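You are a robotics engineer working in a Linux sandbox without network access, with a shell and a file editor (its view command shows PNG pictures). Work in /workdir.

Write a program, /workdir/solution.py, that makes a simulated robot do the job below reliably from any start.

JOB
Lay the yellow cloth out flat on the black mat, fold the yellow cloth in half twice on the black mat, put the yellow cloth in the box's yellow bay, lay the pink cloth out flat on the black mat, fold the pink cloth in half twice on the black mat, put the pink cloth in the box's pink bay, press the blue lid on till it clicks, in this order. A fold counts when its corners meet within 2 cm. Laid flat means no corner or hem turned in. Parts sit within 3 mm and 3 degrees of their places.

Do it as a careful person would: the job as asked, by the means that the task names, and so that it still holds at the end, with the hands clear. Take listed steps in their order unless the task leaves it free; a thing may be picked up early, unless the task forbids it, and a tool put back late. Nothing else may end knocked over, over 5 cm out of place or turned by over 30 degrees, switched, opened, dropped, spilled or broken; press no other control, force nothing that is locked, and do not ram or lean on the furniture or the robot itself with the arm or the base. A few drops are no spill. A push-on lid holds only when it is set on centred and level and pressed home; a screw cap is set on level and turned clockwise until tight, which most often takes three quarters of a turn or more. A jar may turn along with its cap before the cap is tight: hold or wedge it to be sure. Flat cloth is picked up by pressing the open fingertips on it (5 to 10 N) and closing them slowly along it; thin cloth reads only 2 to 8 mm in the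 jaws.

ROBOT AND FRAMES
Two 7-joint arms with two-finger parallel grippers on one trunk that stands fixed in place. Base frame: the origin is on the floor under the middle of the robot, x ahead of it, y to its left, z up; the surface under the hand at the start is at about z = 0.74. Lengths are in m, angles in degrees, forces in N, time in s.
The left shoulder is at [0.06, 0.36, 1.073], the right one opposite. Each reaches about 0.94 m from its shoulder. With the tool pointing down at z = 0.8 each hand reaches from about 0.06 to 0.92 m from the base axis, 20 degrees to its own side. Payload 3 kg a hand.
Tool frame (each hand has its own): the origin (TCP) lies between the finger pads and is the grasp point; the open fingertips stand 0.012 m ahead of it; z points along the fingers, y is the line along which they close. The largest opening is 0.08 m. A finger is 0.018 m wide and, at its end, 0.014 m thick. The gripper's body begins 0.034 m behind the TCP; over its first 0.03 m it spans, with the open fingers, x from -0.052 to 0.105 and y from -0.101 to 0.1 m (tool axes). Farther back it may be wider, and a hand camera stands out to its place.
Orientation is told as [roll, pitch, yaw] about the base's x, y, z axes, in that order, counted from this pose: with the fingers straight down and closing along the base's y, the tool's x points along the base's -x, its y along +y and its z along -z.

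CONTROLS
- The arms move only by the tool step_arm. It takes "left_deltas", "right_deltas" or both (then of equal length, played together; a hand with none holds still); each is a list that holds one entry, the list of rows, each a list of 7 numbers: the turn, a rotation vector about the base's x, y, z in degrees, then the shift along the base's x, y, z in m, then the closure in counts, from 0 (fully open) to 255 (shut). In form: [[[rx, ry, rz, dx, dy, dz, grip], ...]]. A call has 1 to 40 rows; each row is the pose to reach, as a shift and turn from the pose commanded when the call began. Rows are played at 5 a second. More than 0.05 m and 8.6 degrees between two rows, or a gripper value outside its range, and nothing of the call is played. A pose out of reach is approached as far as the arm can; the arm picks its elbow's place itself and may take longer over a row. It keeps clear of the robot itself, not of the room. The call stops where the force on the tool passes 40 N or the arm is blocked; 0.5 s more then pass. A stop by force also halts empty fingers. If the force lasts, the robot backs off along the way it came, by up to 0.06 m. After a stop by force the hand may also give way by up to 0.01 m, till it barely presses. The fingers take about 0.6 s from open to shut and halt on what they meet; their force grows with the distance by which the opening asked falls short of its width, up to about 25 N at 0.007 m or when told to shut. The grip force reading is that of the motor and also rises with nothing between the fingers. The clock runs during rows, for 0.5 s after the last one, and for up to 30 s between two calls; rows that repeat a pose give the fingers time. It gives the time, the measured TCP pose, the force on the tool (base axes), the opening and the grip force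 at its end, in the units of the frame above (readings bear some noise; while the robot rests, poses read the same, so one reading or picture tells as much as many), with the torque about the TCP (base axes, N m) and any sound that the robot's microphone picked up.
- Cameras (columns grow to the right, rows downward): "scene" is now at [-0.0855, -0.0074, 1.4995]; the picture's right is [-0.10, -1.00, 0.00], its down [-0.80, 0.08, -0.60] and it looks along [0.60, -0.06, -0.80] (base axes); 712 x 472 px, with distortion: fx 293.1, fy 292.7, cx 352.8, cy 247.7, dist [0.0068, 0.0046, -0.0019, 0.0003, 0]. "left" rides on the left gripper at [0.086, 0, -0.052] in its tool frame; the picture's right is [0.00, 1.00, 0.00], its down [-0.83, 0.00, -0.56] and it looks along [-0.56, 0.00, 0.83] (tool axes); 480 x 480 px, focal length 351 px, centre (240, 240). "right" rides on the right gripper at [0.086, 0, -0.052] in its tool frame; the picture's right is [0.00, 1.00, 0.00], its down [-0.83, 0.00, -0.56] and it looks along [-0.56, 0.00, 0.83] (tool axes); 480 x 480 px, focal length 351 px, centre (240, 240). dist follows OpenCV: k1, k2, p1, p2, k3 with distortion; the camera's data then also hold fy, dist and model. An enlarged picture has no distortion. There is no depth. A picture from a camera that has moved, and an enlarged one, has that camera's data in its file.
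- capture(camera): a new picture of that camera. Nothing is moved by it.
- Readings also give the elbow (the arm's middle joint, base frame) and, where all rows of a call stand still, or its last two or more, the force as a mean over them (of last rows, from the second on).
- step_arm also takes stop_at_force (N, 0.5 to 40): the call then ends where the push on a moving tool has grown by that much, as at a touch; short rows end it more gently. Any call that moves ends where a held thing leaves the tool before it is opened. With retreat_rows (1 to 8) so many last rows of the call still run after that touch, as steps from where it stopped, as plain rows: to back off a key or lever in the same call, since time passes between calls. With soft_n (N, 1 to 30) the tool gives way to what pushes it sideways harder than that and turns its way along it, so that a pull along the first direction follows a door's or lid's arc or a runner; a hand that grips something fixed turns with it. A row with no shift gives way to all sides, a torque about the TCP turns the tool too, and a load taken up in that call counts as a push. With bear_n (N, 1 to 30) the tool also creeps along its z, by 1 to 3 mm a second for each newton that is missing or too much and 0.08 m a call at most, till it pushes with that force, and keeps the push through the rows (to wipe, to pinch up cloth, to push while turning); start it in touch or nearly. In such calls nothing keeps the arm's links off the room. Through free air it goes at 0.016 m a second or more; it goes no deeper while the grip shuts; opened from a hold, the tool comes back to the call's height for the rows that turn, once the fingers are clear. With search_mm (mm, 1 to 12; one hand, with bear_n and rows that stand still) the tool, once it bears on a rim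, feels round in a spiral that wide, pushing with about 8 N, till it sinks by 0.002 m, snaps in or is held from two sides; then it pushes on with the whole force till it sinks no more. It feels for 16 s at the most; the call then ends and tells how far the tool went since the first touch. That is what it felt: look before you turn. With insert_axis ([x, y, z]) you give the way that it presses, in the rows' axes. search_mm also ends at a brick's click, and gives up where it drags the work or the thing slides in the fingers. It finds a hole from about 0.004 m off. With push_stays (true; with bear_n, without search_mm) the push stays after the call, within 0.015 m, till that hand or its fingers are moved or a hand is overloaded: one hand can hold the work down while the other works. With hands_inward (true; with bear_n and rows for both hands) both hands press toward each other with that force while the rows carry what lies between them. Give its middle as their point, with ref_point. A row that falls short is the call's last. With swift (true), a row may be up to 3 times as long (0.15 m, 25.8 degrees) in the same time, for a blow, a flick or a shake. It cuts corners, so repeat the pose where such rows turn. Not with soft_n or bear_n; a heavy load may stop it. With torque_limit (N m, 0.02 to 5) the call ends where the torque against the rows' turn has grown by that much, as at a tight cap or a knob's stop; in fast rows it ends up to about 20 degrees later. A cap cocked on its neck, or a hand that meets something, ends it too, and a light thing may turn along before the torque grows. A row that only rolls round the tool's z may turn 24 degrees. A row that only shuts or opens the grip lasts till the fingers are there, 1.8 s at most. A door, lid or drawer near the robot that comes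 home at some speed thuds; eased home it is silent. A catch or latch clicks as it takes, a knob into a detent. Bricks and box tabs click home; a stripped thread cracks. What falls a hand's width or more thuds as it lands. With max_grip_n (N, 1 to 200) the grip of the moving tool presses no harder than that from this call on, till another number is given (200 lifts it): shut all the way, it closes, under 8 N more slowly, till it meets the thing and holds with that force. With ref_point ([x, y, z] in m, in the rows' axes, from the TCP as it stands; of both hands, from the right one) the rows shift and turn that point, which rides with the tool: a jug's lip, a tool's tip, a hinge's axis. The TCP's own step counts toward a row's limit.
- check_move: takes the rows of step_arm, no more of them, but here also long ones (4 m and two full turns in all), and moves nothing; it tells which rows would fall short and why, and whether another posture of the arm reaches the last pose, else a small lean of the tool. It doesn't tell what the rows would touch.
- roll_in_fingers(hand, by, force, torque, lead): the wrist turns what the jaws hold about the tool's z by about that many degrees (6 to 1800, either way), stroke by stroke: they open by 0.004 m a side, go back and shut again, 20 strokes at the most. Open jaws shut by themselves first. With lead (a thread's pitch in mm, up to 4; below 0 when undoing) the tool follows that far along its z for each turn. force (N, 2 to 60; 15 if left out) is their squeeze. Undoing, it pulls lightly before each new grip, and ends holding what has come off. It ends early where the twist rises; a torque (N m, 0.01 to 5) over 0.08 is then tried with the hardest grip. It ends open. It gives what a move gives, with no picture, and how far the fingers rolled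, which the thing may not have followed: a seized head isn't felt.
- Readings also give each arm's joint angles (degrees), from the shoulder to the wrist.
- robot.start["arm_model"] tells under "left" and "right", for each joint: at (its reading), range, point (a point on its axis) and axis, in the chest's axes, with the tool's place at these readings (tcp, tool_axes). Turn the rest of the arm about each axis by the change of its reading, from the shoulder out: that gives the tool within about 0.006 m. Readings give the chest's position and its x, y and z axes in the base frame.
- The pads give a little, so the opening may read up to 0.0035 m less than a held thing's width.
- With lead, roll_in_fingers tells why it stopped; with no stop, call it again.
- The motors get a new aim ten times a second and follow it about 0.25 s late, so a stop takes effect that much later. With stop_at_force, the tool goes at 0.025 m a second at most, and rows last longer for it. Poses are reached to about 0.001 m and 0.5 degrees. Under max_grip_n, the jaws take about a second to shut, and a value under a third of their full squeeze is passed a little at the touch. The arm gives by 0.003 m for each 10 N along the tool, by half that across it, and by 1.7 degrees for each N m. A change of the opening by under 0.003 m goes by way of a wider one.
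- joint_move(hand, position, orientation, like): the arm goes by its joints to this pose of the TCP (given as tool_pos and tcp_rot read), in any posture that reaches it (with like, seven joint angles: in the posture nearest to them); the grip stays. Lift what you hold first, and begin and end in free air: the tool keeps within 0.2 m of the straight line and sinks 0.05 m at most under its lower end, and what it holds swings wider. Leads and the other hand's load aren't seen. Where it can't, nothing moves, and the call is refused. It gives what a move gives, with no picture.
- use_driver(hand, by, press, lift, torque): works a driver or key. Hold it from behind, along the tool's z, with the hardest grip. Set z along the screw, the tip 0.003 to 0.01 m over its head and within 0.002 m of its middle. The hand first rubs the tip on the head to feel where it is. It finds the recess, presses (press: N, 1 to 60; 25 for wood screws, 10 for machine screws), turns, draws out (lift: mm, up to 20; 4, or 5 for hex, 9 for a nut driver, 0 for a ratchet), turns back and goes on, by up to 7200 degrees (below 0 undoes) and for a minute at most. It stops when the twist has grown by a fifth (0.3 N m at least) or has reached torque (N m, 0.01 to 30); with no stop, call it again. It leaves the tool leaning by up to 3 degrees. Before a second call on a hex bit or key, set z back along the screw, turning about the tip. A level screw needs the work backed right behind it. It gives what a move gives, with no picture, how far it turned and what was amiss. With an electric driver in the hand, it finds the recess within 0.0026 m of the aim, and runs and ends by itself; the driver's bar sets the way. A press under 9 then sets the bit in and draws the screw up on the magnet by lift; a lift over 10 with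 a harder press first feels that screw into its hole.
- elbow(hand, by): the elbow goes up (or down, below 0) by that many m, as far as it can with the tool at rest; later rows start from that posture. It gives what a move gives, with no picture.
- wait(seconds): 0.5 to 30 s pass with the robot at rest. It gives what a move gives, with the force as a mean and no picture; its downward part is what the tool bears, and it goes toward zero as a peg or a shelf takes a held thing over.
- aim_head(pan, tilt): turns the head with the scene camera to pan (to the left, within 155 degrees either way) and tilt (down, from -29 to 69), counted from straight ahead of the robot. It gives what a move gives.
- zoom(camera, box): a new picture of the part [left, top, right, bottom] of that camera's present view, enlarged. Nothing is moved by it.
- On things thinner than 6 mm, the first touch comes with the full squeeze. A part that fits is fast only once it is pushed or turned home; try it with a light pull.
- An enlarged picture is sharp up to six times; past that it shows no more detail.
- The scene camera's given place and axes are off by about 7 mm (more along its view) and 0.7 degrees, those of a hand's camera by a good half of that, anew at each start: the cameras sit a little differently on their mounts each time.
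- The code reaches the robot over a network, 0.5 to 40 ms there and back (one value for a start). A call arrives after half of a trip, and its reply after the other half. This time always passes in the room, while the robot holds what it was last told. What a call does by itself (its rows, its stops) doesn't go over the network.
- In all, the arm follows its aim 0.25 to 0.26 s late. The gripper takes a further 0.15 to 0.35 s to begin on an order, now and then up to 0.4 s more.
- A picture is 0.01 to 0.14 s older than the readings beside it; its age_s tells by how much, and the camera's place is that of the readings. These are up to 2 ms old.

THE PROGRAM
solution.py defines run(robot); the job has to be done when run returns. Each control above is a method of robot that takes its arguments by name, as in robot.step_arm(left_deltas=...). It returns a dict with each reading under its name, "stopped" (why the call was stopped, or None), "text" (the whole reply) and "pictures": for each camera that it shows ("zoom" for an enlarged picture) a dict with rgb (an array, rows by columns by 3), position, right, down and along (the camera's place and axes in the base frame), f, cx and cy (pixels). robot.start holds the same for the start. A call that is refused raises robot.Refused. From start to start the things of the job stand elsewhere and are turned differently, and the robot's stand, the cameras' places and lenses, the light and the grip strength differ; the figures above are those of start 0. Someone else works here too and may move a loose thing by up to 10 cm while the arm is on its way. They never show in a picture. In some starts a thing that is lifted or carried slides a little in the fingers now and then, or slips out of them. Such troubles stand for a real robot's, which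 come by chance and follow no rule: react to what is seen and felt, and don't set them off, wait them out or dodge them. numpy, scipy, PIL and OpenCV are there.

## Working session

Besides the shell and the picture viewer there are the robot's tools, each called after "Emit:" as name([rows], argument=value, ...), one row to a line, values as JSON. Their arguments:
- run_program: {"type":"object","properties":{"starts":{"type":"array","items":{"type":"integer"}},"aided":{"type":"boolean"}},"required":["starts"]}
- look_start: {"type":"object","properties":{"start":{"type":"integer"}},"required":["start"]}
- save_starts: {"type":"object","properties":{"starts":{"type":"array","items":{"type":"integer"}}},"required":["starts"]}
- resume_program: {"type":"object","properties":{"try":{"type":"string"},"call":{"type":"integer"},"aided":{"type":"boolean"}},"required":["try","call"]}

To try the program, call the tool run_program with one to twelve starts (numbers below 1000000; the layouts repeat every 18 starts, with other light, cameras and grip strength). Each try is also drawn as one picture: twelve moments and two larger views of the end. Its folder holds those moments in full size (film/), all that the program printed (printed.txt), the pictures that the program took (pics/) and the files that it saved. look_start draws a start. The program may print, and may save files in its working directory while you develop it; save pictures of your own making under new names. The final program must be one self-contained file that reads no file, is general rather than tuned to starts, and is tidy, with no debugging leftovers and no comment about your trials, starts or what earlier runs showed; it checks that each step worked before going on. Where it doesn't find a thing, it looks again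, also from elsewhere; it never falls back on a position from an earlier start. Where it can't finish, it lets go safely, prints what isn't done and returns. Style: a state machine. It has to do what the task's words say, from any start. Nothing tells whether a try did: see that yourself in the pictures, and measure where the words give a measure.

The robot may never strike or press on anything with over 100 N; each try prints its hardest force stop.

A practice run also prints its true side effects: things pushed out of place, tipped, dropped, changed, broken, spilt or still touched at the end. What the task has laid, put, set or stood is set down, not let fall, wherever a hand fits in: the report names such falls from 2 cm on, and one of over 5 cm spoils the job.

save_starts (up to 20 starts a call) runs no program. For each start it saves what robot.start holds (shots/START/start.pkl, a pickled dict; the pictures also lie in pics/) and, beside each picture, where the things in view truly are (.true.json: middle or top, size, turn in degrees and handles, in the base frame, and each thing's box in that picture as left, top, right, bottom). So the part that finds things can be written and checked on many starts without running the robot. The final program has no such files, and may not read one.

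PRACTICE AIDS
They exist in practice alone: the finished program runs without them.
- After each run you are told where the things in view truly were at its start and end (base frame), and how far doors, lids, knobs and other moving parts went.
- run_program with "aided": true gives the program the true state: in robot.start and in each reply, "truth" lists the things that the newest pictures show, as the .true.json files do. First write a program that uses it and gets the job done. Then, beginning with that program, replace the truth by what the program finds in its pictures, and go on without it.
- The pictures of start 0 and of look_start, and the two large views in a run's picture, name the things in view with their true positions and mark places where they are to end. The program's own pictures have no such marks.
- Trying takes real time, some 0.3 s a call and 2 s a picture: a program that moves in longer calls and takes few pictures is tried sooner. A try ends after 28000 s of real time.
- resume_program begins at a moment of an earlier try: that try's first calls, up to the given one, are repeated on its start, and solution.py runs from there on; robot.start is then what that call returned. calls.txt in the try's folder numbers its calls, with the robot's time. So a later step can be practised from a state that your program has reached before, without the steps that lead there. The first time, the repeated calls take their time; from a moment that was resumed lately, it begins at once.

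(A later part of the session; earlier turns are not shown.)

```bash
cd /workdir/dev; cat p5_hands.py | head -520
```

```text
# ---------------------------------------------------------------- getting about and looking

class Explorer:
    """Moves through free air and finds the things of the job."""

    def __init__(self, robot):
        self.robot = robot
        self.arms, self.eyes = Arms(robot), Eyes(robot)
        self.table = None

    def go_to(self, goals, rest=0):
        """Move through free air; a hand without a goal stands aside."""
        arms = self.arms
        low = {h: arms.shifted(h, dz=max(0.835 - arms.aim[h][2], 0.0)) for h in HANDS}
        goals = {h: goals[h] if h in goals else parked(h) for h in HANDS}
        if max(dist(goals[h][:3], arms.aim[h][:3]) + dist(goals[h][3:], arms.aim[h][3:]) / 300 for h in HANDS) > 0.006:
            rise = [low] if min(arms.aim[h][2] for h in HANDS) < 0.82 else []
            arms.travel(ways_of(rise + route(low, goals)), rest)

    def limber_up(self, hands):
        """Stand aside and bring these arms back to a roomy posture."""
        for hand in hands:
            self.go_to({})
            self.arms.resume_posture(hand)

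    def pictures_from(self, stance):
        """The hand cameras' views from these poses, with the fingers open."""
        self.arms.gap = {h: OPEN for h in HANDS}
        self.go_to(stance, rest=2)
        return [self.eyes.capture(hand) for hand in stance]

    def look_down(self, place, z, yaw=0.0):
        """The right hand's view of a place from high above it."""
        eye = np.array([*place, z + 0.36])
        return self.pictures_from({"right": vantage("right", eye, [*place, z], wrap(yaw, 180))})[0]

    def views_around(self):
        """Views of the table from ever new places."""
        self.go_to({}, rest=2)
        yield self.eyes.capture("scene")
        for x, y in itertools.product((0.5, 0.75), (0.35, 0.0, -0.35)):
            hand = "left" if y >= 0 else "right"
            eye = np.array([x - 0.05, y + SIDE[hand] * 0.08, 1.2])
            yield self.pictures_from({hand: vantage(hand, eye, [x, y, TABLE_Z])})[0]
        self.go_to({})
        for pan in (30, -30, 0):
            self.robot.aim_head(pan=pan, tilt=52)
            yield self.eyes.capture("scene")

    def search(self, name, spot, inspect, hint=None):
        """What `inspect` makes of the hinted place, or else of a place that `spot` finds in a wider view."""
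        guesses = itertools.chain([hint], map(spot, self.views_around()))
        for guess in guesses:
            found = None if guess is None else inspect(guess)
            if found is not None:
                return found
        raise Mishap(f"the {name} is not in sight")

    def find_mat(self):
        """The mat, measured from five places that also calibrate the cameras."""
        def inspect(mat):
            (x, y), target = mat.centre, [*mat.centre, MAT_Z]
            self.go_to({})
            views = [self.eyes.zoom_on(self.eyes.capture("scene"), with_height(mat.corners(0.04), MAT_Z))]
            views += self.pictures_from({h: aimed([min(x - 0.02, 0.58), y + SIDE[h] * 0.26, MAT_Z + 0.36], target,
                                                  -SIDE[h] * 90) for h in HANDS})
            views += self.pictures_from(side_by_side(mat.centre))
            return calibrate(self.eyes, views, mat)

        return self.search("black mat", spot_mat, inspect)

    def find_box(self, hint=None):
        def inspect(guess):
            view = self.look_down(guess.centre, RIM_Z, guess.yaw)
            guess = spot_box(view)
            if guess is None:
                return None
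            fine = self.eyes.zoom_on(view, with_height(guess.corners(0.02), RIM_Z))
            trace("save", "box", dict(whole=view, fine=fine))  # DEV
            return measure_box(fine, guess)

        return self.search("box", spot_box, inspect, hint)

    def find_lid(self, hint=None):
        def inspect(guess):
            view = self.look_down(guess.centre, LID_SIGHT_Z, guess.yaw)
            guess = spot_lid(view)
            trace("save", "lid", dict(whole=view))  # DEV
            return guess and measure_lid(view, guess)

        return self.search("lid", spot_lid, inspect, hint)

    def find_cloth(self, colour, hint=None):
        sight = self.search(f"{colour} cloth", lambda view: spot_cloth(view, colour),
                            lambda place: self.look_at(colour, place), hint)
        self.table.clutter = sight.clutter()
        return sight

    def look_at(self, colour, place):
        """The cloth near a place, seen from two sides; None if it is not wholly in view."""
        aside = place[1] - self.table.mat.centre[1]
        if abs(aside) < 0.15:
            stances = [side_by_side(place)]
        else:
            hand = "left" if aside > 0 else "right"
            stances = [{hand: vantage(hand, np.array([place[0], place[1] + dy, MAT_Z + 0.34]), [*place, MAT_Z])}
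                       for dy in (-0.1, 0.1)]
        views = []
        for stance in stances:
            for whole in self.pictures_from(stance):
                mask = cloth_mask(whole, colour, (whole.eye[2] - MAT_Z) / whole.focal[0])
                if mask is None or mask.sum() < 2000 or mask.sum() > mask[2:-2, 2:-2].sum():
                    return None
                views.append(self.eyes.sharpen(whole, mask))
        trace("save", "sight", dict(views=views, colour=colour, mat=self.table.mat, box=self.table.box))  # DEV
        return Sight(views, colour)


def side_by_side(place):
    """Poses from which both hands look at a place between them."""
    return {h: aimed([min(place[0], 0.52), place[1] + SIDE[h] * 0.14, MAT_Z + 0.38], [*place, MAT_Z]) for h in HANDS}


# ---------------------------------------------------------------- handling a cloth

CLOTH_GRIP_N = 9
PRESS_N = 5
FOLD_GAP = 0.037
END_REACH = 0.03
PACKET_REACH = 0.042
BOTH_LAYERS = 0.0045
LANDING_LEAN = 16
FIRST_FOLD_YAW = 50
SECOND_FOLD_YAW = -45


class ClothHandler(Explorer):
    """Pinches, spreads, folds and stows a cloth."""

    def set_jaws(self, gaps):
        self.arms.set_gap(gaps, max_grip_n=CLOTH_GRIP_N if self.holding() else 200)

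    def holding(self):
        return [h for h in HANDS if self.arms.gap[h] == 0 and self.arms.width(h) > 0.001]

    # ---- taking hold and letting go

    def touch_down(self, hands, push=PRESS_N):
        arms = self.arms
        for _ in range(4):
            arms.play({h: [arms.aim[h]] * 3 for h in hands}, bear_n=push)
            if all(arms.force(h)[2] > push / 3 for h in hands):
                return

    def set_fingertips(self, poses, push=PRESS_N):
        self.arms.move({h: [drawn_back(p, d) for d in (0.024, 0.012, 0.005)] for h, p in poses.items()})
        self.touch_down(poses, push)

    def work_jaws(self, hands, gap, push=PRESS_N, squeeze=CLOTH_GRIP_N):
        """Close or open the fingers while their tips press on the cloth."""
        arms = self.arms
        for _ in range(4):
            if arms.play({h: [arms.aim[h]] for h in hands}, {h: [gap] for h in hands}, bear_n=push, max_grip_n=squeeze):
                break

    def work_jaws_along(self, hand, gap, shift, push=PRESS_N):
        """The same, in step with a shift of the hand; the jaws, which lag, get their orders one row early."""
        arms, first = self.arms, self.arms.width(hand)
        shares = np.linspace(0, 1, max(round(abs(gap - first) / 0.005), 1) + 1)
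        arms.play({hand: [arms.shifted(hand, *(shift * share)) for share in shares]},
                  {hand: [first + (gap - first) * share for share in (*shares[1:], 1.0)]}, bear_n=push, max_grip_n=200)

    def close_on_cloth(self, hands):
        """Close the pressed fingertips along the cloth, and lift a little to feel what stays in them."""
        arms = self.arms
        self.work_jaws(hands, 0.0)
        trace("widths", [arms.width(h) for h in hands])  # DEV
        thick = [h for h in hands if arms.width(h) > 0.006]
        if thick:
            arms.play({h: [arms.aim[h]] * 5 for h in thick}, bear_n=2, max_grip_n=2 * CLOTH_GRIP_N)
            trace("widths+", [arms.width(h) for h in hands])  # DEV
        lifted = {h: arms.shifted(h, dz=0.014) for h in hands}
        arms.move(lifted, rest=2) or arms.move(lifted, rest=2)
        trace("lifted", [arms.width(h) for h in hands])  # DEV

    def pinch(self, poses, gaps, deeper):
        """Pinch the cloth up at these poses; a hand that comes up empty tries once more, shifted by `deeper`."""
        arms = self.arms
        self.set_jaws(gaps)
        self.go_to({h: above(p, 0.075) for h, p in poses.items()})
        self.set_fingertips(poses)
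        self.close_on_cloth(poses)
        empty = [h for h in poses if h not in self.holding()]
        if empty:
            again = {h: poses[h] + [*deeper[h], 0, 0, 0, 0] for h in empty}
            arms.move({h: above(again[h], 0.04) for h in empty})
            self.set_jaws({h: gaps[h] + 0.008 for h in empty})
            self.set_fingertips(again)
            self.close_on_cloth(empty)
        if any(h not in self.holding() for h in poses):
            raise Mishap("a pinch came up empty")

    def carry(self, stages, **options):
        """Move through these stages with the cloth in hand."""
        arms, hands = self.arms, list(stages[0])
        for _ in range(3):
            done = arms.move(ways_of(stages), **options)
            if any(h not in self.holding() for h in hands):
                raise Mishap("the cloth slipped from a hand")
            if done:
                return
            stages = stages[int(np.argmin([dist(s[hands[0]][:3], arms.aim[hands[0]][:3]) for s in stages])):]
        raise Mishap(arms.reply["stopped"] or "a pose was out of reach")

    def lift_off(self, hands):
        arms = self.arms
        arms.move({h: [arms.shifted(h, dz=0.015), arms.shifted(h, dz=0.08)] for h in hands})

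    def release(self, hands, gap=0.036):
        self.arms.set_gap({h: gap for h in hands})
        self.lift_off(hands)

    def put_down(self):
        """After a mishap: lay whatever cloth is still held on the mat, let go and rise."""
        arms, hands = self.arms, self.holding()
        if hands and max(arms.aim[h][2] for h in hands) > PINCH_Z + 0.03:
            for h in set(HANDS) - set(hands):
                arms.move({h: [arms.shifted(h, dz=0.05), parked(h)]})
            middle = np.mean([arms.aim[h][:2] for h in hands], 0)
            way = unit(np.mean([SHOULDER[h][:2] for h in hands], 0) - self.table.mat.centre)
            top = 1.09 if len(hands) == 1 else 1.0
            for place, z in ((middle, top), (self.table.mat.centre - 0.18 * way, top),
                             (self.table.mat.centre + 0.13 * way, PINCH_Z + 0.008)):
                shift = place - np.mean([arms.aim[h][:2] for h in hands], 0)
                stage = {h: within_reach(h, pose(arms.aim[h][:2] + shift, z, arms.aim[h][5])) for h in hands}
                arms.move(stage) or arms.move(stage)
        arms.set_gap({h: max(arms.gap[h], 0.036) for h in HANDS})
        arms.move({h: arms.shifted(h, dz=max(0.86 - arms.aim[h][2], 0.0)) for h in HANDS})

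    # ---- laying flat

    def shake(self, hands, heights):
        arms = self.arms
        arms.play({h: [arms.shifted(h, dz=dz) for dz in heights] for h in hands}, swift=True)

    def drag(self, hand, grip, tip):
        """Lift the cloth by one tip and trail it across the mat."""
        _, hang, laid = self.table.plan_trail(hand, grip.yaw, tip.out)
        self.pinch({hand: pose(grip.xy, PINCH_Z, grip.yaw)}, {hand: grip.gap}, {hand: -0.012 * tip.out})
        lifted = within_reach(hand, pose(grip.xy * 0.8 + hang[:2] * 0.2, 1.05, grip.yaw))
        self.carry([{hand: lifted}, {hand: hang}], step=0.07, turn=16, swift=True)
        self.shake([hand], (0.07, -0.03, 0.07, -0.03, 0.07, 0, 0, 0))
        self.carry([{hand: above(laid, 0.008)}, {hand: laid}])
        self.release([hand])

    def stretch(self, pair, limit=0.31):
        """Draw the hands apart till the cloth is taut between them."""
        arms = self.arms
        line = arms.aim["left"][:3] - arms.aim["right"][:3]
        grow = unit(line) * (limit - np.linalg.norm(line)) / 2
        arms.move({h: arms.shifted(h, *(SIDE[h] * grow)) for h in HANDS}, step=0.01, stop_at_force=1.5)
        pair.span = dist(arms.aim["left"][:2], arms.aim["right"][:2]) - 0.003
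        trace("span", pair.span)  # DEV
        if len(self.holding()) < 2:
            raise Mishap("the cloth slipped from a hand")

    def spread(self, pair, way, body, gentle):
        """Lift the cloth by two tips, stretch it, shake it out and trail it along the mat."""
        table, grips, yaw = self.table, pair.grips, self.table.mat.yaw
        forward = way * direction(yaw)
        end = table.landing_for(pair, way)
        self.pinch(pair.pinches(), {h: grips[h].gap for h in HANDS},
                   {h: 0.01 * unit(body - grips[h].xy) for h in HANDS})
        pair.span -= 0.003
        self.carry(pair.swing(end - TRAIL * forward, yaw, (0.1, 0.27)))
        self.stretch(pair)
        wider = table.landing_for(pair, way)
        end = table.mat.at([0.03 * way, 0.03]) if wider is None else wider
        if not gentle:
            self.carry([pair.at(end - TRAIL * forward, yaw, 0.27)])
            self.shake(HANDS, (0.06, -0.02, 0.06, -0.02, 0.04, 0, 0))
        last = [pair.at(end + forward * ahead, yaw, height) for ahead, height in ((0.012, 0.038), (0.0, 0.012))]
        self.carry([pair.at(end - TRAIL * forward, yaw, 0.245),
                    *({h: leaned(p, forward, LANDING_LEAN) for h, p in stage.items()} for stage in last)])
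        self.release(HANDS)

    def slide(self, first, last, gap=0.0, push=4):
        """Press the fingertips on the cloth and draw it along."""
        arms = self.arms
        self.set_jaws({h: gap for h in first})
        self.go_to({h: above(p, 0.06) for h, p in first.items()})
        self.set_fingertips(first, push)
        for _ in range(3):
            if arms.move({h: above(p, arms.aim[h][2] - p[2]) for h, p in last.items()}, step=0.008, bear_n=push):
                break
        self.lift_off(first)

    def part_fingers(self, hand, p, shift, gap):
        """Press the shut fingertips on the cloth and open them along it, while the hand shifts."""
        self.set_jaws({hand: 0.0})
        self.go_to({hand: above(p, 0.06)})
        self.set_fingertips({hand: p})
        self.work_jaws_along(hand, gap, shift)
        self.lift_off([hand])

    # ---- folding

    def fold_square(self, sight):
        """Lift the flat cloth by its middle line so that its halves hang, and trail them down on the mat.

        The strip comes to lie aslant, with its open side to the left.
        """
        arms, half, ridge = self.arms, CLOTH_SIZE / 2, FOLD_GAP / 2
        left, right = sight.side_middles(0)
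        across = unit(left - right)
        pair = Pair({"left": Grip(left - across * 0.012), "right": Grip(right + across * 0.012)})
        self.pinch(pair.pinches(), {h: FOLD_GAP for h in HANDS}, {h: -0.004 * SIDE[h] * across for h in HANDS})
        forward, top = -direction(FIRST_FOLD_YAW), half - ridge + 0.032
        end = self.table.mat.centre + [0, 0.004] + forward * (half / 2 - ridge + 0.011)
        self.carry([pair.at(pair.centre, pair.yaw, top)], step=0.03)
        self.carry(pair.swing(end - forward * (top + 0.04), FIRST_FOLD_YAW, (top, top))[1:], rest=3)
        self.carry([pair.at(end - forward * short, FIRST_FOLD_YAW, height)
                    for short, height in ((0.015, 0.028), (0.002, 0.016), (0.0, 0.008))], step=0.025)
        arms.set_gap({h: 0.024 for h in HANDS})
        arms.move({h: [arms.shifted(h, *(forward * ahead), up)
                       for ahead, up in ((ridge - 0.011, 0.01), (ridge - 0.002, 0.03), (ridge, 0.08))] for h in HANDS})

    def scoop(self, point, out, reach):
        """Hold layered cloth down with one finger while the other sweeps in under its edge; the thickness taken."""
        arms, gap, push = self.arms, reach + 0.007, 6
        p = leaned(pose(point + out * (gap / 2 - reach), PINCH_Z + 0.002, wrap(heading(out) + 90, 180)), -out, 3.5)
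        self.set_jaws({"right": gap})
        self.go_to({"right": above(p, 0.07)})
        self.set_fingertips({"right": p}, push)
        self.work_jaws_along("right", 0.012, -out * (gap - 0.008) / 2, push)
        self.work_jaws(["right"], 0.0, push, 2 * CLOTH_GRIP_N)
        trace("scooped", arms.width("right")); trace("own", self, "right")  # DEV
        return arms.width("right") if "right" in self.holding() else 0.0

    def fold_strip(self, sight):
        """Carry the strip's end that lies toward the box over to its other end."""
        arms, strip = self.arms, Rectangle.around(sight.edge, SECOND_FOLD_YAW)
        out = strip.axes[0]
        near, far = (sight.edge_toward(strip.centre, sense * out) for sense in (1, -1))
        radius, yaw = dist(near, far) / 2 - END_REACH, wrap(heading(out) + 90, 180)

        def over(along, height, lean):
            return leaned(pose((near + far) / 2 - out * along, PINCH_Z + height, yaw), -out, lean)

        if self.scoop(near, out, END_REACH) < BOTH_LAYERS:
            arms.move({"right": arms.shifted("right", *(out * 0.8 * END_REACH), 0.012)})
            self.release(["right"], 0.04)
            raise Mishap("the strip's lower layer was not taken along")
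        arc = ((0.012 - radius, 0.022), (-0.4 * radius, 0.045), (0.0, 0.05), (0.6 * radius, 0.04), (radius + 0.002, 0.016))
        self.carry([{"right": over(along, height, 4)} for along, height in arc], step=0.02)
        arms.set_gap({"right": 0.045})
        arms.move({"right": [over(radius + along, height, 8)
                             for along, height in ((0.035, 0.018), (0.06, 0.022), (0.065, 0.08))]}, step=0.015)

    # ---- stowing

    def stow(self, sight, colour):
        """Tow the packet by its last fold over the box's wall into the bay, and smooth out what the jaws gathered."""
        arms = self.arms
        packet = Rectangle.around(sight.edge, SECOND_FOLD_YAW)
        out = packet.axes[0]
        if not self.scoop(sight.edge_toward(packet.centre, out), out, PACKET_REACH):
            raise Mishap("the packet's edge was missed")
        stages = [{"right": p} for p in self.table.plan_stow(arms.aim["right"], out, colour)]
        self.carry(stages, step=0.025)
        back = unit(stages[-2]["right"][:2] - stages[-1]["right"][:2])
        self.touch_down(["right"], 4)
        self.work_jaws_along("right", PACKET_REACH, back * (PACKET_REACH - 0.005) / 2, 4)
        self.lift_off(["right"])

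    def fetch(self, sight):
        """Pinch the cloth up wherever there is room for the fingers, and bring it to the mat."""
        arms, box = self.arms, self.table.box
        inside = -np.min([bay_of(box, colour).outside(sight.cells) for colour in BAY_PLACE], 0)
        room = np.maximum(box.outside(sight.cells), inside)
        depth = sight.grid.read(ndimage.distance_transform_edt(sight.cover), sight.cells) * sight.grid.cell
        place = sight.cells[np.argmax(np.minimum(room, 0.045) * 3 + np.minimum(depth, 0.04))]
        hand = "left" if place[1] > self.table.mat.centre[1] else "right"
        p = within_reach(hand, pose(place, PINCH_Z, wrap(box.yaw, 180)))
        self.set_jaws({hand: PINCH_GAP})
        self.go_to({hand: above(p, 0.1)})
        arms.move({hand: above(p, -0.004)}, step=0.02, stop_at_force=3)
        self.touch_down([hand])
        self.close_on_cloth([hand])
        if hand not in self.holding():
            raise Mishap("a pinch came up empty")
        self.carry([{hand: within_reach(hand, pose(place, 1.09, p[5]))}])
        self.put_down()


# ---------------------------------------------------------------- handling the lid

HANDLE_GAP = 0.06
HANDLE_WIDTH = (0.015, 0.026)
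CARRY_Z = 0.82
PLUG_SIZE = np.array([0.341, 0.167])
LID_PRESS_N = 30


class LidHandler(Explorer):
    """Takes the lid by its handle and presses it on the box."""

    def holds_lid(self):
        return self.arms.gap["right"] == 0 and HANDLE_WIDTH[0] < self.arms.width("right") < HANDLE_WIDTH[1]

    def take_lid(self, lid):
        """Feel for the lid's top on both sides of its handle, and grip the handle just above it."""
        arms, grasp = self.arms, drawn_back(lid, TIP)
        arms.set_gap({"right": HANDLE_GAP}, max_grip_n=200)
        self.go_to({"right": drawn_back(grasp, 0.12)}, rest=2)
        if not still_there(self.eyes.capture("right"), lid):
            raise Mishap("the lid has been moved")
        arms.go({"right": drawn_back(grasp, 0.04)})
        if not arms.move({"right": drawn_back(grasp, 0.009)}, step=0.01, stop_at_force=3):
            raise Mishap("the fingers met something above the lid")
        arms.move({"right": drawn_back(grasp, -0.008)}, step=0.002, stop_at_force=3)
        arms.move({"right": drawn_back(arms.aim["right"], 0.003)})
        arms.play({"right": [arms.aim["right"]] * 3}, {"right": [0.0] * 3})
        if not self.holds_lid():
            raise Mishap("the lid's handle was missed")

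    def carry_lid(self, way, **options):
        done = self.arms.move({"right": way}, **options)
        if not self.holds_lid():
            raise Mishap("the lid slipped from the hand")
        return done

    def bring_lid(self, place, yaw):
        """Carry the lid level, just over the height of the box's rim, to a place."""
        now = self.arms.aim["right"]
        self.carry_lid(pose(now, max(CARRY_Z, now[2] + 0.01), now[5]), step=0.02, rest=1)
        self.carry_lid(pose(place, CARRY_Z, yaw), step=0.03, rest=2)

    def lower_lid(self, depth, push):
        """Lower the lid till it touches; the hand's height there."""
        if self.carry_lid(self.arms.shifted("right", dz=-depth), step=0.003, stop_at_force=push):
            raise Mishap("the lid met nothing to rest on")
        return self.arms.measured("right")[2]

    def seat_lid(self):
        """Dip one corner of the lid's plug into the box, draw it up to the end wall and the side wall, and level it."""
        box = Rectangle(self.table.box.centre, wrap(self.table.box.yaw, 180), BOX_SIZE)
        clear, past = 0.007, 0.004
        self.bring_lid(box.at([-clear, clear]), box.yaw)
        on_rim = self.lower_lid(0.022, 6)

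        def tipped(along, across, pitch, roll, depth=0.004):
            drop = np.sin(np.radians([pitch, roll])) @ PLUG_SIZE / 2
            return pose(box.at([along, across]), on_rim + drop - depth, box.yaw, pitch, roll)

        self.carry_lid([tipped(-clear, clear, 0, 0, -0.005), tipped(-clear, clear, 1.5, 2.5, -0.001)])
        for stage in ((-clear, clear, 1.5, 2.5), (past, clear, 1.5, 2.5), (past, clear, 0, 2.5), (past, -past, 0, 2.5),
                      (past, -past, 0, 0)):
            self.carry_lid(tipped(*stage), step=0.003, turn=0.6, stop_at_force=10)
            trace("@", stage, self.arms.force("right").round(), self.arms.reply["right_moment"], bool(self.arms.reply["stopped"]))  # DEV
        sunk = on_rim - self.lower_lid(0.008, 5)
        trace("@ rim", on_rim, "sunk", 1000 * sunk, self.arms.reply["right_moment"])  # DEV
        if sunk < 0.0035:
            raise Mishap("the lid found no seat")
        self.carry_lid(tipped(-0.001, 0.001, 0, 0, sunk - 0.001), step=0.003, stop_at_force=10)

    def press_home(self):
        """Push the lid down till it clicks; whether it did."""
        arms = self.arms
        for push in (LID_PRESS_N / 2, LID_PRESS_N, LID_PRESS_N):
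            if not self.clicked():
                arms.play({"right": [arms.aim["right"]] * 4}, bear_n=push)
                trace("@ press", push, arms.force("right"), arms.measured("right")[2], arms.heard)  # DEV
        return self.clicked()

    def clicked(self):
        return "snap" in self.arms.heard or "click" in self.arms.heard

    def leave_lid(self):
        arms = self.arms
        arms.set_gap({"right": HANDLE_GAP})
        arms.move({"right": arms.shifted("right", dz=0.06)})

    def press_on_handle(self):
        """Let the lid settle by itself, and push on its handle with the shut fingers; whether it clicked."""
        arms = self.arms
        self.leave_lid()
        arms.set_gap({"right": 0.0})
        arms.move({"right": arms.shifted("right", dz=-0.05)}, step=0.004, stop_at_force=4)
        return self.press_home()

    def lay_lid_aside(self):
        self.bring_lid(self.table.mat.centre, wrap(self.table.box.yaw, 180))
        self.carry_lid(self.arms.shifted("right", dz=-0.04))
        self.lower_lid(0.03, 4)
        self.leave_lid()


class Worker(ClothHandler, LidHandler):
    """All the robot's skills."""
```

```bash
cd /workdir/dev; cat p1_core.py
```

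```text
"""Flatten, fold and box two cloths with a two-armed robot, then press the lid on."""
import collections
import copy
import functools
import itertools
import math

import cv2
import numpy as np
from scipy import ndimage, optimize
from scipy.spatial.transform import Rotation

HANDS = ("left", "right")
SIDE = {"left": 1.0, "right": -1.0}
SHOULDER = {"left": np.array([0.06, 0.36, 1.073]), "right": np.array([0.06, -0.36, 1.073])}
TOOL_DOWN = np.diag([-1.0, 1.0, -1.0])
CAMERA_PLACE = np.array([0.086, 0.0, -0.052])
CAMERA_LEAN = math.atan2(0.56, 0.83)
TIP = 0.012
OPEN = 0.08
TABLE_Z = 0.74
MAT_Z = 0.742
MAT_SIZE = 0.33
CLOTH_SIZE = 0.258
BOX_SIZE = (0.35, 0.176)
RIM_Z = 0.78
FLOOR_Z = 0.744


# ---------------------------------------------------------------- geometry

def unit(v):
    v = np.asarray(v, float)
    return v / max(np.linalg.norm(v), 1e-12)


def dist(a, b):
    return float(np.linalg.norm(np.asarray(a, float) - np.asarray(b, float)))


def perp(v):
    return np.array([-v[1], v[0]])


def cross(a, b):
    return a[..., 0] * b[..., 1] - a[..., 1] * b[..., 0]


def heading(v):
    return math.degrees(math.atan2(v[1], v[0]))


def direction(degrees):
    return np.array([math.cos(math.radians(degrees)), math.sin(math.radians(degrees))])


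def wrap(angle, period=360.0, about=0.0):
    """The angle, shifted by whole periods to lie nearest to `about`."""
    return (angle - about + period / 2) % period - period / 2 + about


def pose(xy, z, yaw=0.0, pitch=0.0, roll=0.0):
    """A tool pose as x, y, z, roll, pitch, yaw."""
    return np.array([xy[0], xy[1], z, roll, pitch, yaw], float)


def tool_axes(p):
    return Rotation.from_euler("xyz", p[3:], degrees=True).as_matrix() @ TOOL_DOWN


def aimed(eye, target, yaw=0.0):
    """The tool pose that puts the hand camera at `eye`, looking at `target`."""
    d = Rotation.from_euler("z", -yaw, degrees=True).apply(unit(np.subtract(target, eye)))
    roll = math.asin(np.clip(d[1] / math.cos(CAMERA_LEAN), -1, 1))
    pitch = math.atan2(math.tan(CAMERA_LEAN), math.cos(roll)) - math.atan2(d[0], -d[2])
    p = pose(eye, eye[2], yaw, math.degrees(pitch), math.degrees(roll))
    p[:3] -= tool_axes(p) @ CAMERA_PLACE
    return p


def stretch_of_arm(hand, p):
    """Distance from the shoulder to the wrist at a tool pose; the arm is straight at 0.719 m."""
    z = tool_axes(p)[:, 2]
    flange = p[:3] - 0.207 * z
    back = SHOULDER[hand] - flange
    return dist(flange + 0.088 * unit(back - z * (back @ z)), SHOULDER[hand])


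# ---------------------------------------------------------------- arms

class Mishap(Exception):
    """A step did not go as planned."""


class Arms:
    """Both arms, driven through absolute tool poses."""

    def __init__(self, robot):
        self.robot = robot
        self.reply = robot.start
        self.aim = {h: np.zeros(6) for h in HANDS}
        self.gap = {}
        self.heard = ""
        for h in HANDS:
            self.aim[h] = self.measured(h)
            self.gap[h] = OPEN if self.width(h) > 0.07 else 0.0

    def measured(self, hand):
        p = np.array([*self.reply[hand + "_tool_pos"], *self.reply[hand + "_tcp_rot"]], float)
        p[5] = wrap(p[5], about=self.aim[hand][5])
        return p

    def force(self, hand):
        return np.array(self.reply[hand + "_contact_force"], float)

    def width(self, hand):
        return self.reply[hand + "_grip_width"]

    def _deltas(self, hand, poses, gaps):
        start = self.aim[hand]
        undo = tool_axes(start).T
        rows = []
        for p, gap in zip(poses, gaps):
            turn = Rotation.from_matrix(tool_axes(p) @ undo).as_rotvec(degrees=True)
            closure = int(round(255 * (1 - np.clip(gap / OPEN, 0, 1))))
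            rows.append([*map(float, turn), *map(float, p[:3] - start[:3]), closure])
        return [rows]

    def play(self, rows, gaps=None, **options):
        """Play equally long lists of poses; False if the robot stopped short."""
        count = len(next(iter(rows.values())))
        gaps = {h: (gaps or {}).get(h, [self.gap[h]] * count) for h in rows}
        first = 0
        while first < count:
            last = first + 1
            while (last < min(count, first + 40)
                   and all(abs(rows[h][last][5] - self.aim[h][5]) < 160 for h in rows)):
                last += 1
            deltas = {h + "_deltas": self._deltas(h, rows[h][first:last], gaps[h][first:last]) for h in rows}
            self.reply = self.robot.step_arm(**deltas, **options)
            stopped = bool(self.reply["stopped"])
            self.heard += str(self.reply.get("heard") or "")
            trace("step", self, options)  # DEV
            for h in rows:
                self.aim[h] = np.array(rows[h][last - 1], float)
                self.gap[h] = gaps[h][last - 1]
                found = self.measured(h)
                astray = dist(found[:3], self.aim[h][:3]) > 0.012 or np.abs(found - self.aim[h])[3:].max() > 4
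                if stopped or astray or "bear_n" in options or "out of reach" in self.reply["text"]:
                    stopped |= astray and "out of reach" in self.reply["text"]
                    self.aim[h] = found
            if stopped:
                return False
            first = last
        return True

    def rows_through(self, ways, step, turn):
        """Rows that lead the hands, in step with each other, through their way points."""
        rows = {h: [] for h in ways}
        at = {h: self.aim[h] for h in ways}
        for goals in zip(*ways.values()):
            goals = dict(zip(ways, goals))
            count = max(max(dist(goals[h][:3], at[h][:3]) / step, dist(goals[h][3:], at[h][3:]) / turn)
                        for h in ways)
            count = max(1, math.ceil(count))
            for h in ways:
                rows[h] += [at[h] + (goals[h] - at[h]) * (i + 1) / count for i in range(count)]
            at = goals
        return rows

    def move(self, ways, step=0.045, turn=8.0, rest=0, **options):
        ways = {h: np.atleast_2d(w) for h, w in ways.items()}
        rows = self.rows_through(ways, step, turn)
        return self.play({h: r + [r[-1]] * rest for h, r in rows.items()}, **options)

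    def go(self, ways, **options):
        """A move that has to reach its end."""
        if not self.move(ways, **options):
            raise Mishap(self.reply["stopped"] or "a pose was out of reach")

    def travel(self, ways, rest=0):
        """A quick move through free air."""
        self.go(ways, step=0.085, turn=16.0, rest=rest, swift=True)

    def cramped(self, hand):
        """Whether the elbow has wandered in toward the robot's middle."""
        return SIDE[hand] * self.reply[hand + "_elbow"][1] < 0.2

    def resume_posture(self, hand):
        """Keep the tool where it is and bring the arm's joints back near their first posture."""
        p = self.measured(hand)
        self.reply = self.robot.joint_move(hand=hand, position=p[:3].tolist(), orientation=p[3:].tolist(),
                                           like=list(self.robot.start[hand + "_joint angles"]))
        trace("step", self, "joint_move"); trace("joints", self.reply[hand + "_joint angles"])  # DEV
        self.aim[hand] = self.measured(hand)

    def shifted(self, hand, dx=0.0, dy=0.0, dz=0.0):
        return self.aim[hand] + [dx, dy, dz, 0, 0, 0]

    def set_gap(self, gaps, **options):
        return self.play({h: [self.aim[h]] for h in gaps}, {h: [g] for h, g in gaps.items()}, **options)


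# ---------------------------------------------------------------- cameras

class View:
    """A picture together with its camera, corrected by the mount's calibrated error."""

    def __init__(self, camera, picture, error):
        self.camera = camera
        self.rgb = np.ascontiguousarray(picture["rgb"], np.uint8)
        self.focal = np.array([picture["f"], picture.get("fy", picture["f"])], float)
        self.centre = np.array([picture["cx"], picture["cy"]], float) - 0.5
        self.lens = np.array(picture.get("dist", np.zeros(5)), float)
        self.given_eye = np.array(picture["position"], float)
        self.given_axes = np.column_stack([picture["right"], picture["down"], picture["along"]])
        self.correct(error)

    def correct(self, error):
        self.eye = self.given_eye + self.given_axes @ error[:3]
        self.axes = self.given_axes @ Rotation.from_rotvec(error[3:]).as_matrix()

    def pixels(self, points):
        local = (np.asarray(points, float) - self.eye) @ self.axes
        depth = np.maximum(local[..., 2], 1e-6)
        x, y = local[..., 0] / depth, local[..., 1] / depth
        if self.lens.any():
            k1, k2, p1, p2, k3 = self.lens
            r2 = np.minimum(x * x + y * y, 4.0)
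            k = 1 + r2 * (k1 + r2 * (k2 + r2 * k3))
            x, y = (x * k + 2 * p1 * x * y + p2 * (r2 + 2 * x * x),
                    y * k + p1 * (r2 + 2 * y * y) + 2 * p2 * x * y)
        return np.stack([x, y], -1) * self.focal + self.centre

    def on_plane(self, pixels, z):
        """Where the rays through these pixels meet the level plane at height z."""
        flat = (np.asarray(pixels, float).reshape(-1, 2) - self.centre) / self.focal
        if self.lens.any():
            flat = cv2.undistortPoints(flat[:, None], np.eye(3), self.lens)[:, 0]
        rays = np.column_stack([flat, np.ones(len(flat))]) @ self.axes.T
        return self.eye[:2] + rays[:, :2] * ((z - self.eye[2]) / rays[:, 2:])

    def sample(self, xy, z):
        """The colours seen at an array of points on the level plane at height z."""
        points = np.concatenate([xy, np.broadcast_to(z, xy.shape[:-1])[..., None]], -1)
        where = self.pixels(points).astype(np.float32)
        return cv2.remap(self.rgb, where[..., 0], where[..., 1], cv2.INTER_LINEAR)

    def from_above(self, grid, z, image=None):
        """The picture (or an image of its size) redrawn on a map of the level plane at height z."""
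        image = self.rgb if image is None else image
        if self.lens.any():
            where = self.pixels(with_height(grid.points, z)).astype(np.float32)
            return cv2.remap(image, where[..., 0], where[..., 1], cv2.INTER_LINEAR)
        to_world = np.column_stack([[0, -grid.cell, 0], [-grid.cell, 0, 0], [*grid.origin, z] - self.eye])
        lens = np.array([[self.focal[0], 0, self.centre[0]], [0, self.focal[1], self.centre[1]], [0, 0, 1]])
        return cv2.warpPerspective(image, lens @ self.axes.T @ to_world, (grid.size, grid.size),
                                   flags=cv2.INTER_LINEAR | cv2.WARP_INVERSE_MAP)

    def raised(self, xy, z_from, z_to):
        """Points seen on one level plane, moved along their rays to another."""
        return self.eye[:2] + (xy - self.eye[:2]) * (self.eye[2] - z_to) / (self.eye[2] - z_from)


class Grid:
    """A square map of the table: rows run toward the robot, columns to its right."""

    def __init__(self, centre, half, cell):
        self.cell = cell
        self.size = int(round(2 * half / cell))
        self.origin = np.asarray(centre[:2], float) + (self.size - 1) * cell / 2

    def points(self):
        return self.xy(np.stack(np.meshgrid(np.arange(self.size), np.arange(self.size)), -1))

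    def cells(self, mask):
        return self.xy(np.argwhere(mask)[:, ::-1])

    def xy(self, pixels):
        return self.origin - np.asarray(pixels, float)[..., ::-1] * self.cell

    def pixels(self, xy):
        return ((self.origin - np.asarray(xy, float)) / self.cell)[..., ::-1]

    def read(self, image, xy):
        at = np.clip(np.round(self.pixels(xy)).astype(int), 0, self.size - 1)
        return image[at[..., 1], at[..., 0]]

    def fill(self, polygon):
        image = np.zeros((self.size, self.size), np.uint8)
        cv2.fillPoly(image, [np.round(self.pixels(polygon) * 8).astype(np.int32)], 1, shift=3)
        return image > 0


class Eyes:
    """The three cameras and what is known of their mounting errors."""

    def __init__(self, robot):
        self.robot = robot
        self.error = {camera: np.zeros(6) for camera in ("scene", *HANDS)}

    def capture(self, camera):
        picture = self.robot.capture(camera=camera)["pictures"][camera]
        return View(camera, picture, self.error[camera])

    def zoom(self, camera, box):
        picture = self.robot.zoom(camera=camera, box=[float(b) for b in box])["pictures"]["zoom"]
        return View(camera, picture, self.error[camera])

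    def zoom_on(self, whole, points):
        """An enlarged picture of the part of the view `whole` that holds these points."""
        height, width = whole.rgb.shape[:2]
        pixels = whole.pixels(points)
        low, high = pixels.min(0), pixels.max(0)
        scale = float(np.clip(max((high - low) / [width, height]), 1 / 6, 1.0))
        size = np.array([width, height]) * scale
        corner = np.clip((low + high - size) / 2, 0, [width, height] - size)
        return self.zoom(whole.camera, [*corner, *(corner + size)])

    def sharpen(self, whole, mask, factor=3):
        """A hand camera's view at a finer scale, pieced together from enlargements of the masked part."""
        fine = copy.copy(whole)
        fine.rgb = cv2.resize(whole.rgb, None, fx=factor, fy=factor, interpolation=cv2.INTER_CUBIC)
        fine.focal, fine.centre = whole.focal * factor, (whole.centre + 0.5) * factor - 0.5
        size = len(mask) // factor
        wanted = cv2.dilate(mask.astype(np.uint8), disc(4)) > 0
        starts = []
        for used in (np.flatnonzero(wanted.any(0)), np.flatnonzero(wanted.any(1))):
            low, span = used[0], used[-1] + 1 - used[0]
            count = math.ceil(span / size)
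            row = low + (span - count * size) // 2 + size * np.arange(count)
            starts.append(np.clip(row, 0, len(mask) - size))
        for left, top in itertools.product(*starts):
            if mask[top:top + size, left:left + size].any():
                tile = self.zoom(whole.camera, [left, top, left + size, top + size])
                target = fine.rgb[top * factor:(top + size) * factor, left * factor:(left + size) * factor]
                piece = cv2.resize(tile.rgb, target.shape[1::-1]).astype(np.float32)
                target[:] = np.clip(piece * (target.mean((0, 1)) / piece.mean((0, 1))), 0, 255)
        return fine


class Rectangle:
    """A level rectangle: its middle, the heading of its first axis and its two side lengths."""

    def __init__(self, centre, yaw, size):
        self.centre = np.array(centre, float)
        self.yaw = float(yaw)
        self.size = np.array(size, float)

    @property
    def axes(self):
        return np.array([direction(self.yaw), direction(self.yaw + 90)])

    def at(self, local):
        return self.centre + np.asarray(local, float) @ self.axes

    def local(self, xy):
        return (np.asarray(xy, float) - self.centre) @ self.axes.T

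    def corners(self, grow=0.0):
        return self.at(np.array([[1, 1], [-1, 1], [-1, -1], [1, -1]]) * (self.size / 2 + grow))

    def outside(self, xy):
        """How far points lie outside (below 0: inside) the rectangle."""
        return (np.abs(self.local(xy)) - self.size / 2).max(-1)

    @staticmethod
    def around(points, yaw_near=0.0):
        """The smallest rectangle round the points, its first axis within 45 degrees of yaw_near."""
        angle = cv2.minAreaRect((np.asarray(points) * 1000).astype(np.float32))[2]
        box = Rectangle((0, 0), wrap(angle, 90, yaw_near), (0, 0))
        local = box.local(points)
        low, high = local.min(0), local.max(0)
        return Rectangle(box.at((low + high) / 2), box.yaw, high - low)


def with_height(xy, z):
    xy = np.asarray(xy, float)
    return np.concatenate([xy, np.full(xy.shape[:-1] + (1,), z)], -1)


def disc(radius):
    return cv2.getStructuringElement(cv2.MORPH_ELLIPSE, (2 * radius + 1, 2 * radius + 1))


def opened(mask, radius):
    return cv2.morphologyEx(mask.astype(np.uint8), cv2.MORPH_OPEN, disc(radius)) > 0


def closed(mask, radius):
    return cv2.morphologyEx(mask.astype(np.uint8), cv2.MORPH_CLOSE, disc(radius)) > 0


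def blobs(mask, least=1):
    """The connected parts of a mask with at least so many pixels, the largest first."""
    count, labels, stats, _ = cv2.connectedComponentsWithStats(mask.astype(np.uint8))
    order = sorted(range(1, count), key=lambda i: -stats[i, cv2.CC_STAT_AREA])
    return [labels == i for i in order if stats[i, cv2.CC_STAT_AREA] >= least]


def colour_mask(rgb, colour, fullness=1.0):
    hsv = cv2.cvtColor(cv2.GaussianBlur(rgb, (3, 3), 0), cv2.COLOR_RGB2HSV).astype(int)
    hue, saturation, value = hsv[..., 0] * 2, hsv[..., 1], hsv[..., 2]
    if colour == "yellow":
        return (hue > 32) & (hue < 72) & (saturation > 115 * fullness) & (value > 35)
    return ((hue > 310) | (hue < 12)) & (saturation > 62 * fullness) & (value > 45)


# ---------------------------------------------------------------- the mat and the calibration

def spot_mat(view):
    """The dark square on the table, or None."""
    grid = Grid((0.6, 0.0), 0.55, 0.003)
    rgb = view.from_above(grid, MAT_Z)
    value = rgb.max(2).astype(float)
    side = int(MAT_SIZE / grid.cell)
    inner = ndimage.uniform_filter(value, int(side * 0.85))
    rough = np.sqrt(np.maximum(ndimage.uniform_filter(value ** 2, int(side * 0.85)) - inner ** 2, 0))
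    ring = (ndimage.uniform_filter(value, side + 16) * (side + 16) ** 2
            - ndimage.uniform_filter(value, side) * side ** 2) / ((side + 16) ** 2 - side ** 2)
    score = (ring - inner - rough) / (ring + 20)
    row, column = np.unravel_index(np.argmax(score), score.shape)
    dark = opened(closed(value < (inner[row, column] + ring[row, column]) / 2, 1), 4)
    for blob in blobs(dark, side * side // 2):
        if blob[row, column]:
            mat = Rectangle.around(grid.points[blob])
            if np.abs(mat.size - MAT_SIZE).max() < 0.03:
                return Rectangle(mat.centre, mat.yaw, (MAT_SIZE, MAT_SIZE))
    return None


def border_line_pixels(view, line, reach):
    """Pixels on the light line printed along the mat's edge, with the side that each belongs to."""
    found, sides = [], []
    offsets = np.arange(-reach, reach, 0.00025)
    along = np.linspace(-0.9, 0.9, 25) * line.size[0] / 2
    dark = np.percentile(view.sample(Grid(line.centre, 0.14, 0.01).points, MAT_Z).min(2), 25)
    for side in range(4):
        out = direction(line.yaw + 90 * side)
        points = (line.centre + out * (line.size[0] / 2 + offsets)[None, :, None]
                  + perp(out) * along[:, None, None])
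        profiles = np.mean([view.sample(points + perp(out) * s, MAT_Z).astype(float).min(2)
                            for s in (-0.002, 0.0, 0.002)], 0)
        profiles = ndimage.gaussian_filter1d(profiles, 2.0, axis=1)
        flanks = np.maximum(profiles[:, :-32], profiles[:, 32:])
        ridge = (profiles[:, 16:-16] - flanks) * (flanks < 1.3 * dark + 10)
        for profile, strength, row in zip(profiles, ridge, points):
            k = int(np.argmax(strength)) + 16
            ground = max(profile[k - 16], profile[k + 16])
            if strength.max() > 0.25 * ground + 6:
                weight = np.maximum(profile[k - 12:k + 13] - (profile[k] + ground) / 2, 0)
                found.append(weight @ row[k - 12:k + 13] / weight.sum())
                sides.append(side)
    return view.pixels(with_height(np.reshape(found, (-1, 2)), MAT_Z)), np.array(sides, int)


def calibrate(eyes, views, mat):
    """Fit the cameras' mounting errors and the mat's place to its printed line in several views."""
    cameras = list(eyes.error)
    spread = np.concatenate([[0.007] * 3 + [0.012] * 3 if c == "scene" else [0.004] * 3 + [0.007] * 3
                             for c in cameras])

    def unpack(x):
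        for view in views:
            k = 4 + 6 * cameras.index(view.camera)
            view.correct(x[k:k + 6])
        return Rectangle(x[:2], math.degrees(x[2]), (x[3], x[3]))

    def misfit(x, seen):
        line = unpack(x)
        outward = np.array([direction(line.yaw + 90 * side) for side in range(4)])
        parts = [(((view.on_plane(pixels, MAT_Z) - line.centre) * outward[sides]).sum(1) - x[3] / 2) / 0.001
                 for view, (pixels, sides) in zip(views, seen) if len(sides)]
        return np.concatenate(parts + [x[4:] / spread])

    x = np.concatenate([mat.centre, [math.radians(mat.yaw), MAT_SIZE - 0.02], *eyes.error.values()])
    for reach in (0.055, 0.010):
        line = unpack(x)
        seen = [border_line_pixels(view, line, reach) for view in views]
        if sum(len(sides) for _, sides in seen) < 40 * len(views):
            return None
        x = optimize.least_squares(misfit, x, args=(seen,), loss="soft_l1", x_scale=0.001).x
    trace("calib", x, misfit(x, seen), [len(s) for _, s in seen])  # DEV
    line = unpack(x)
    for i, camera in enumerate(cameras):
        eyes.error[camera] = x[4 + 6 * i:10 + 6 * i]
    return Rectangle(line.centre, line.yaw, (MAT_SIZE, MAT_SIZE))
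```

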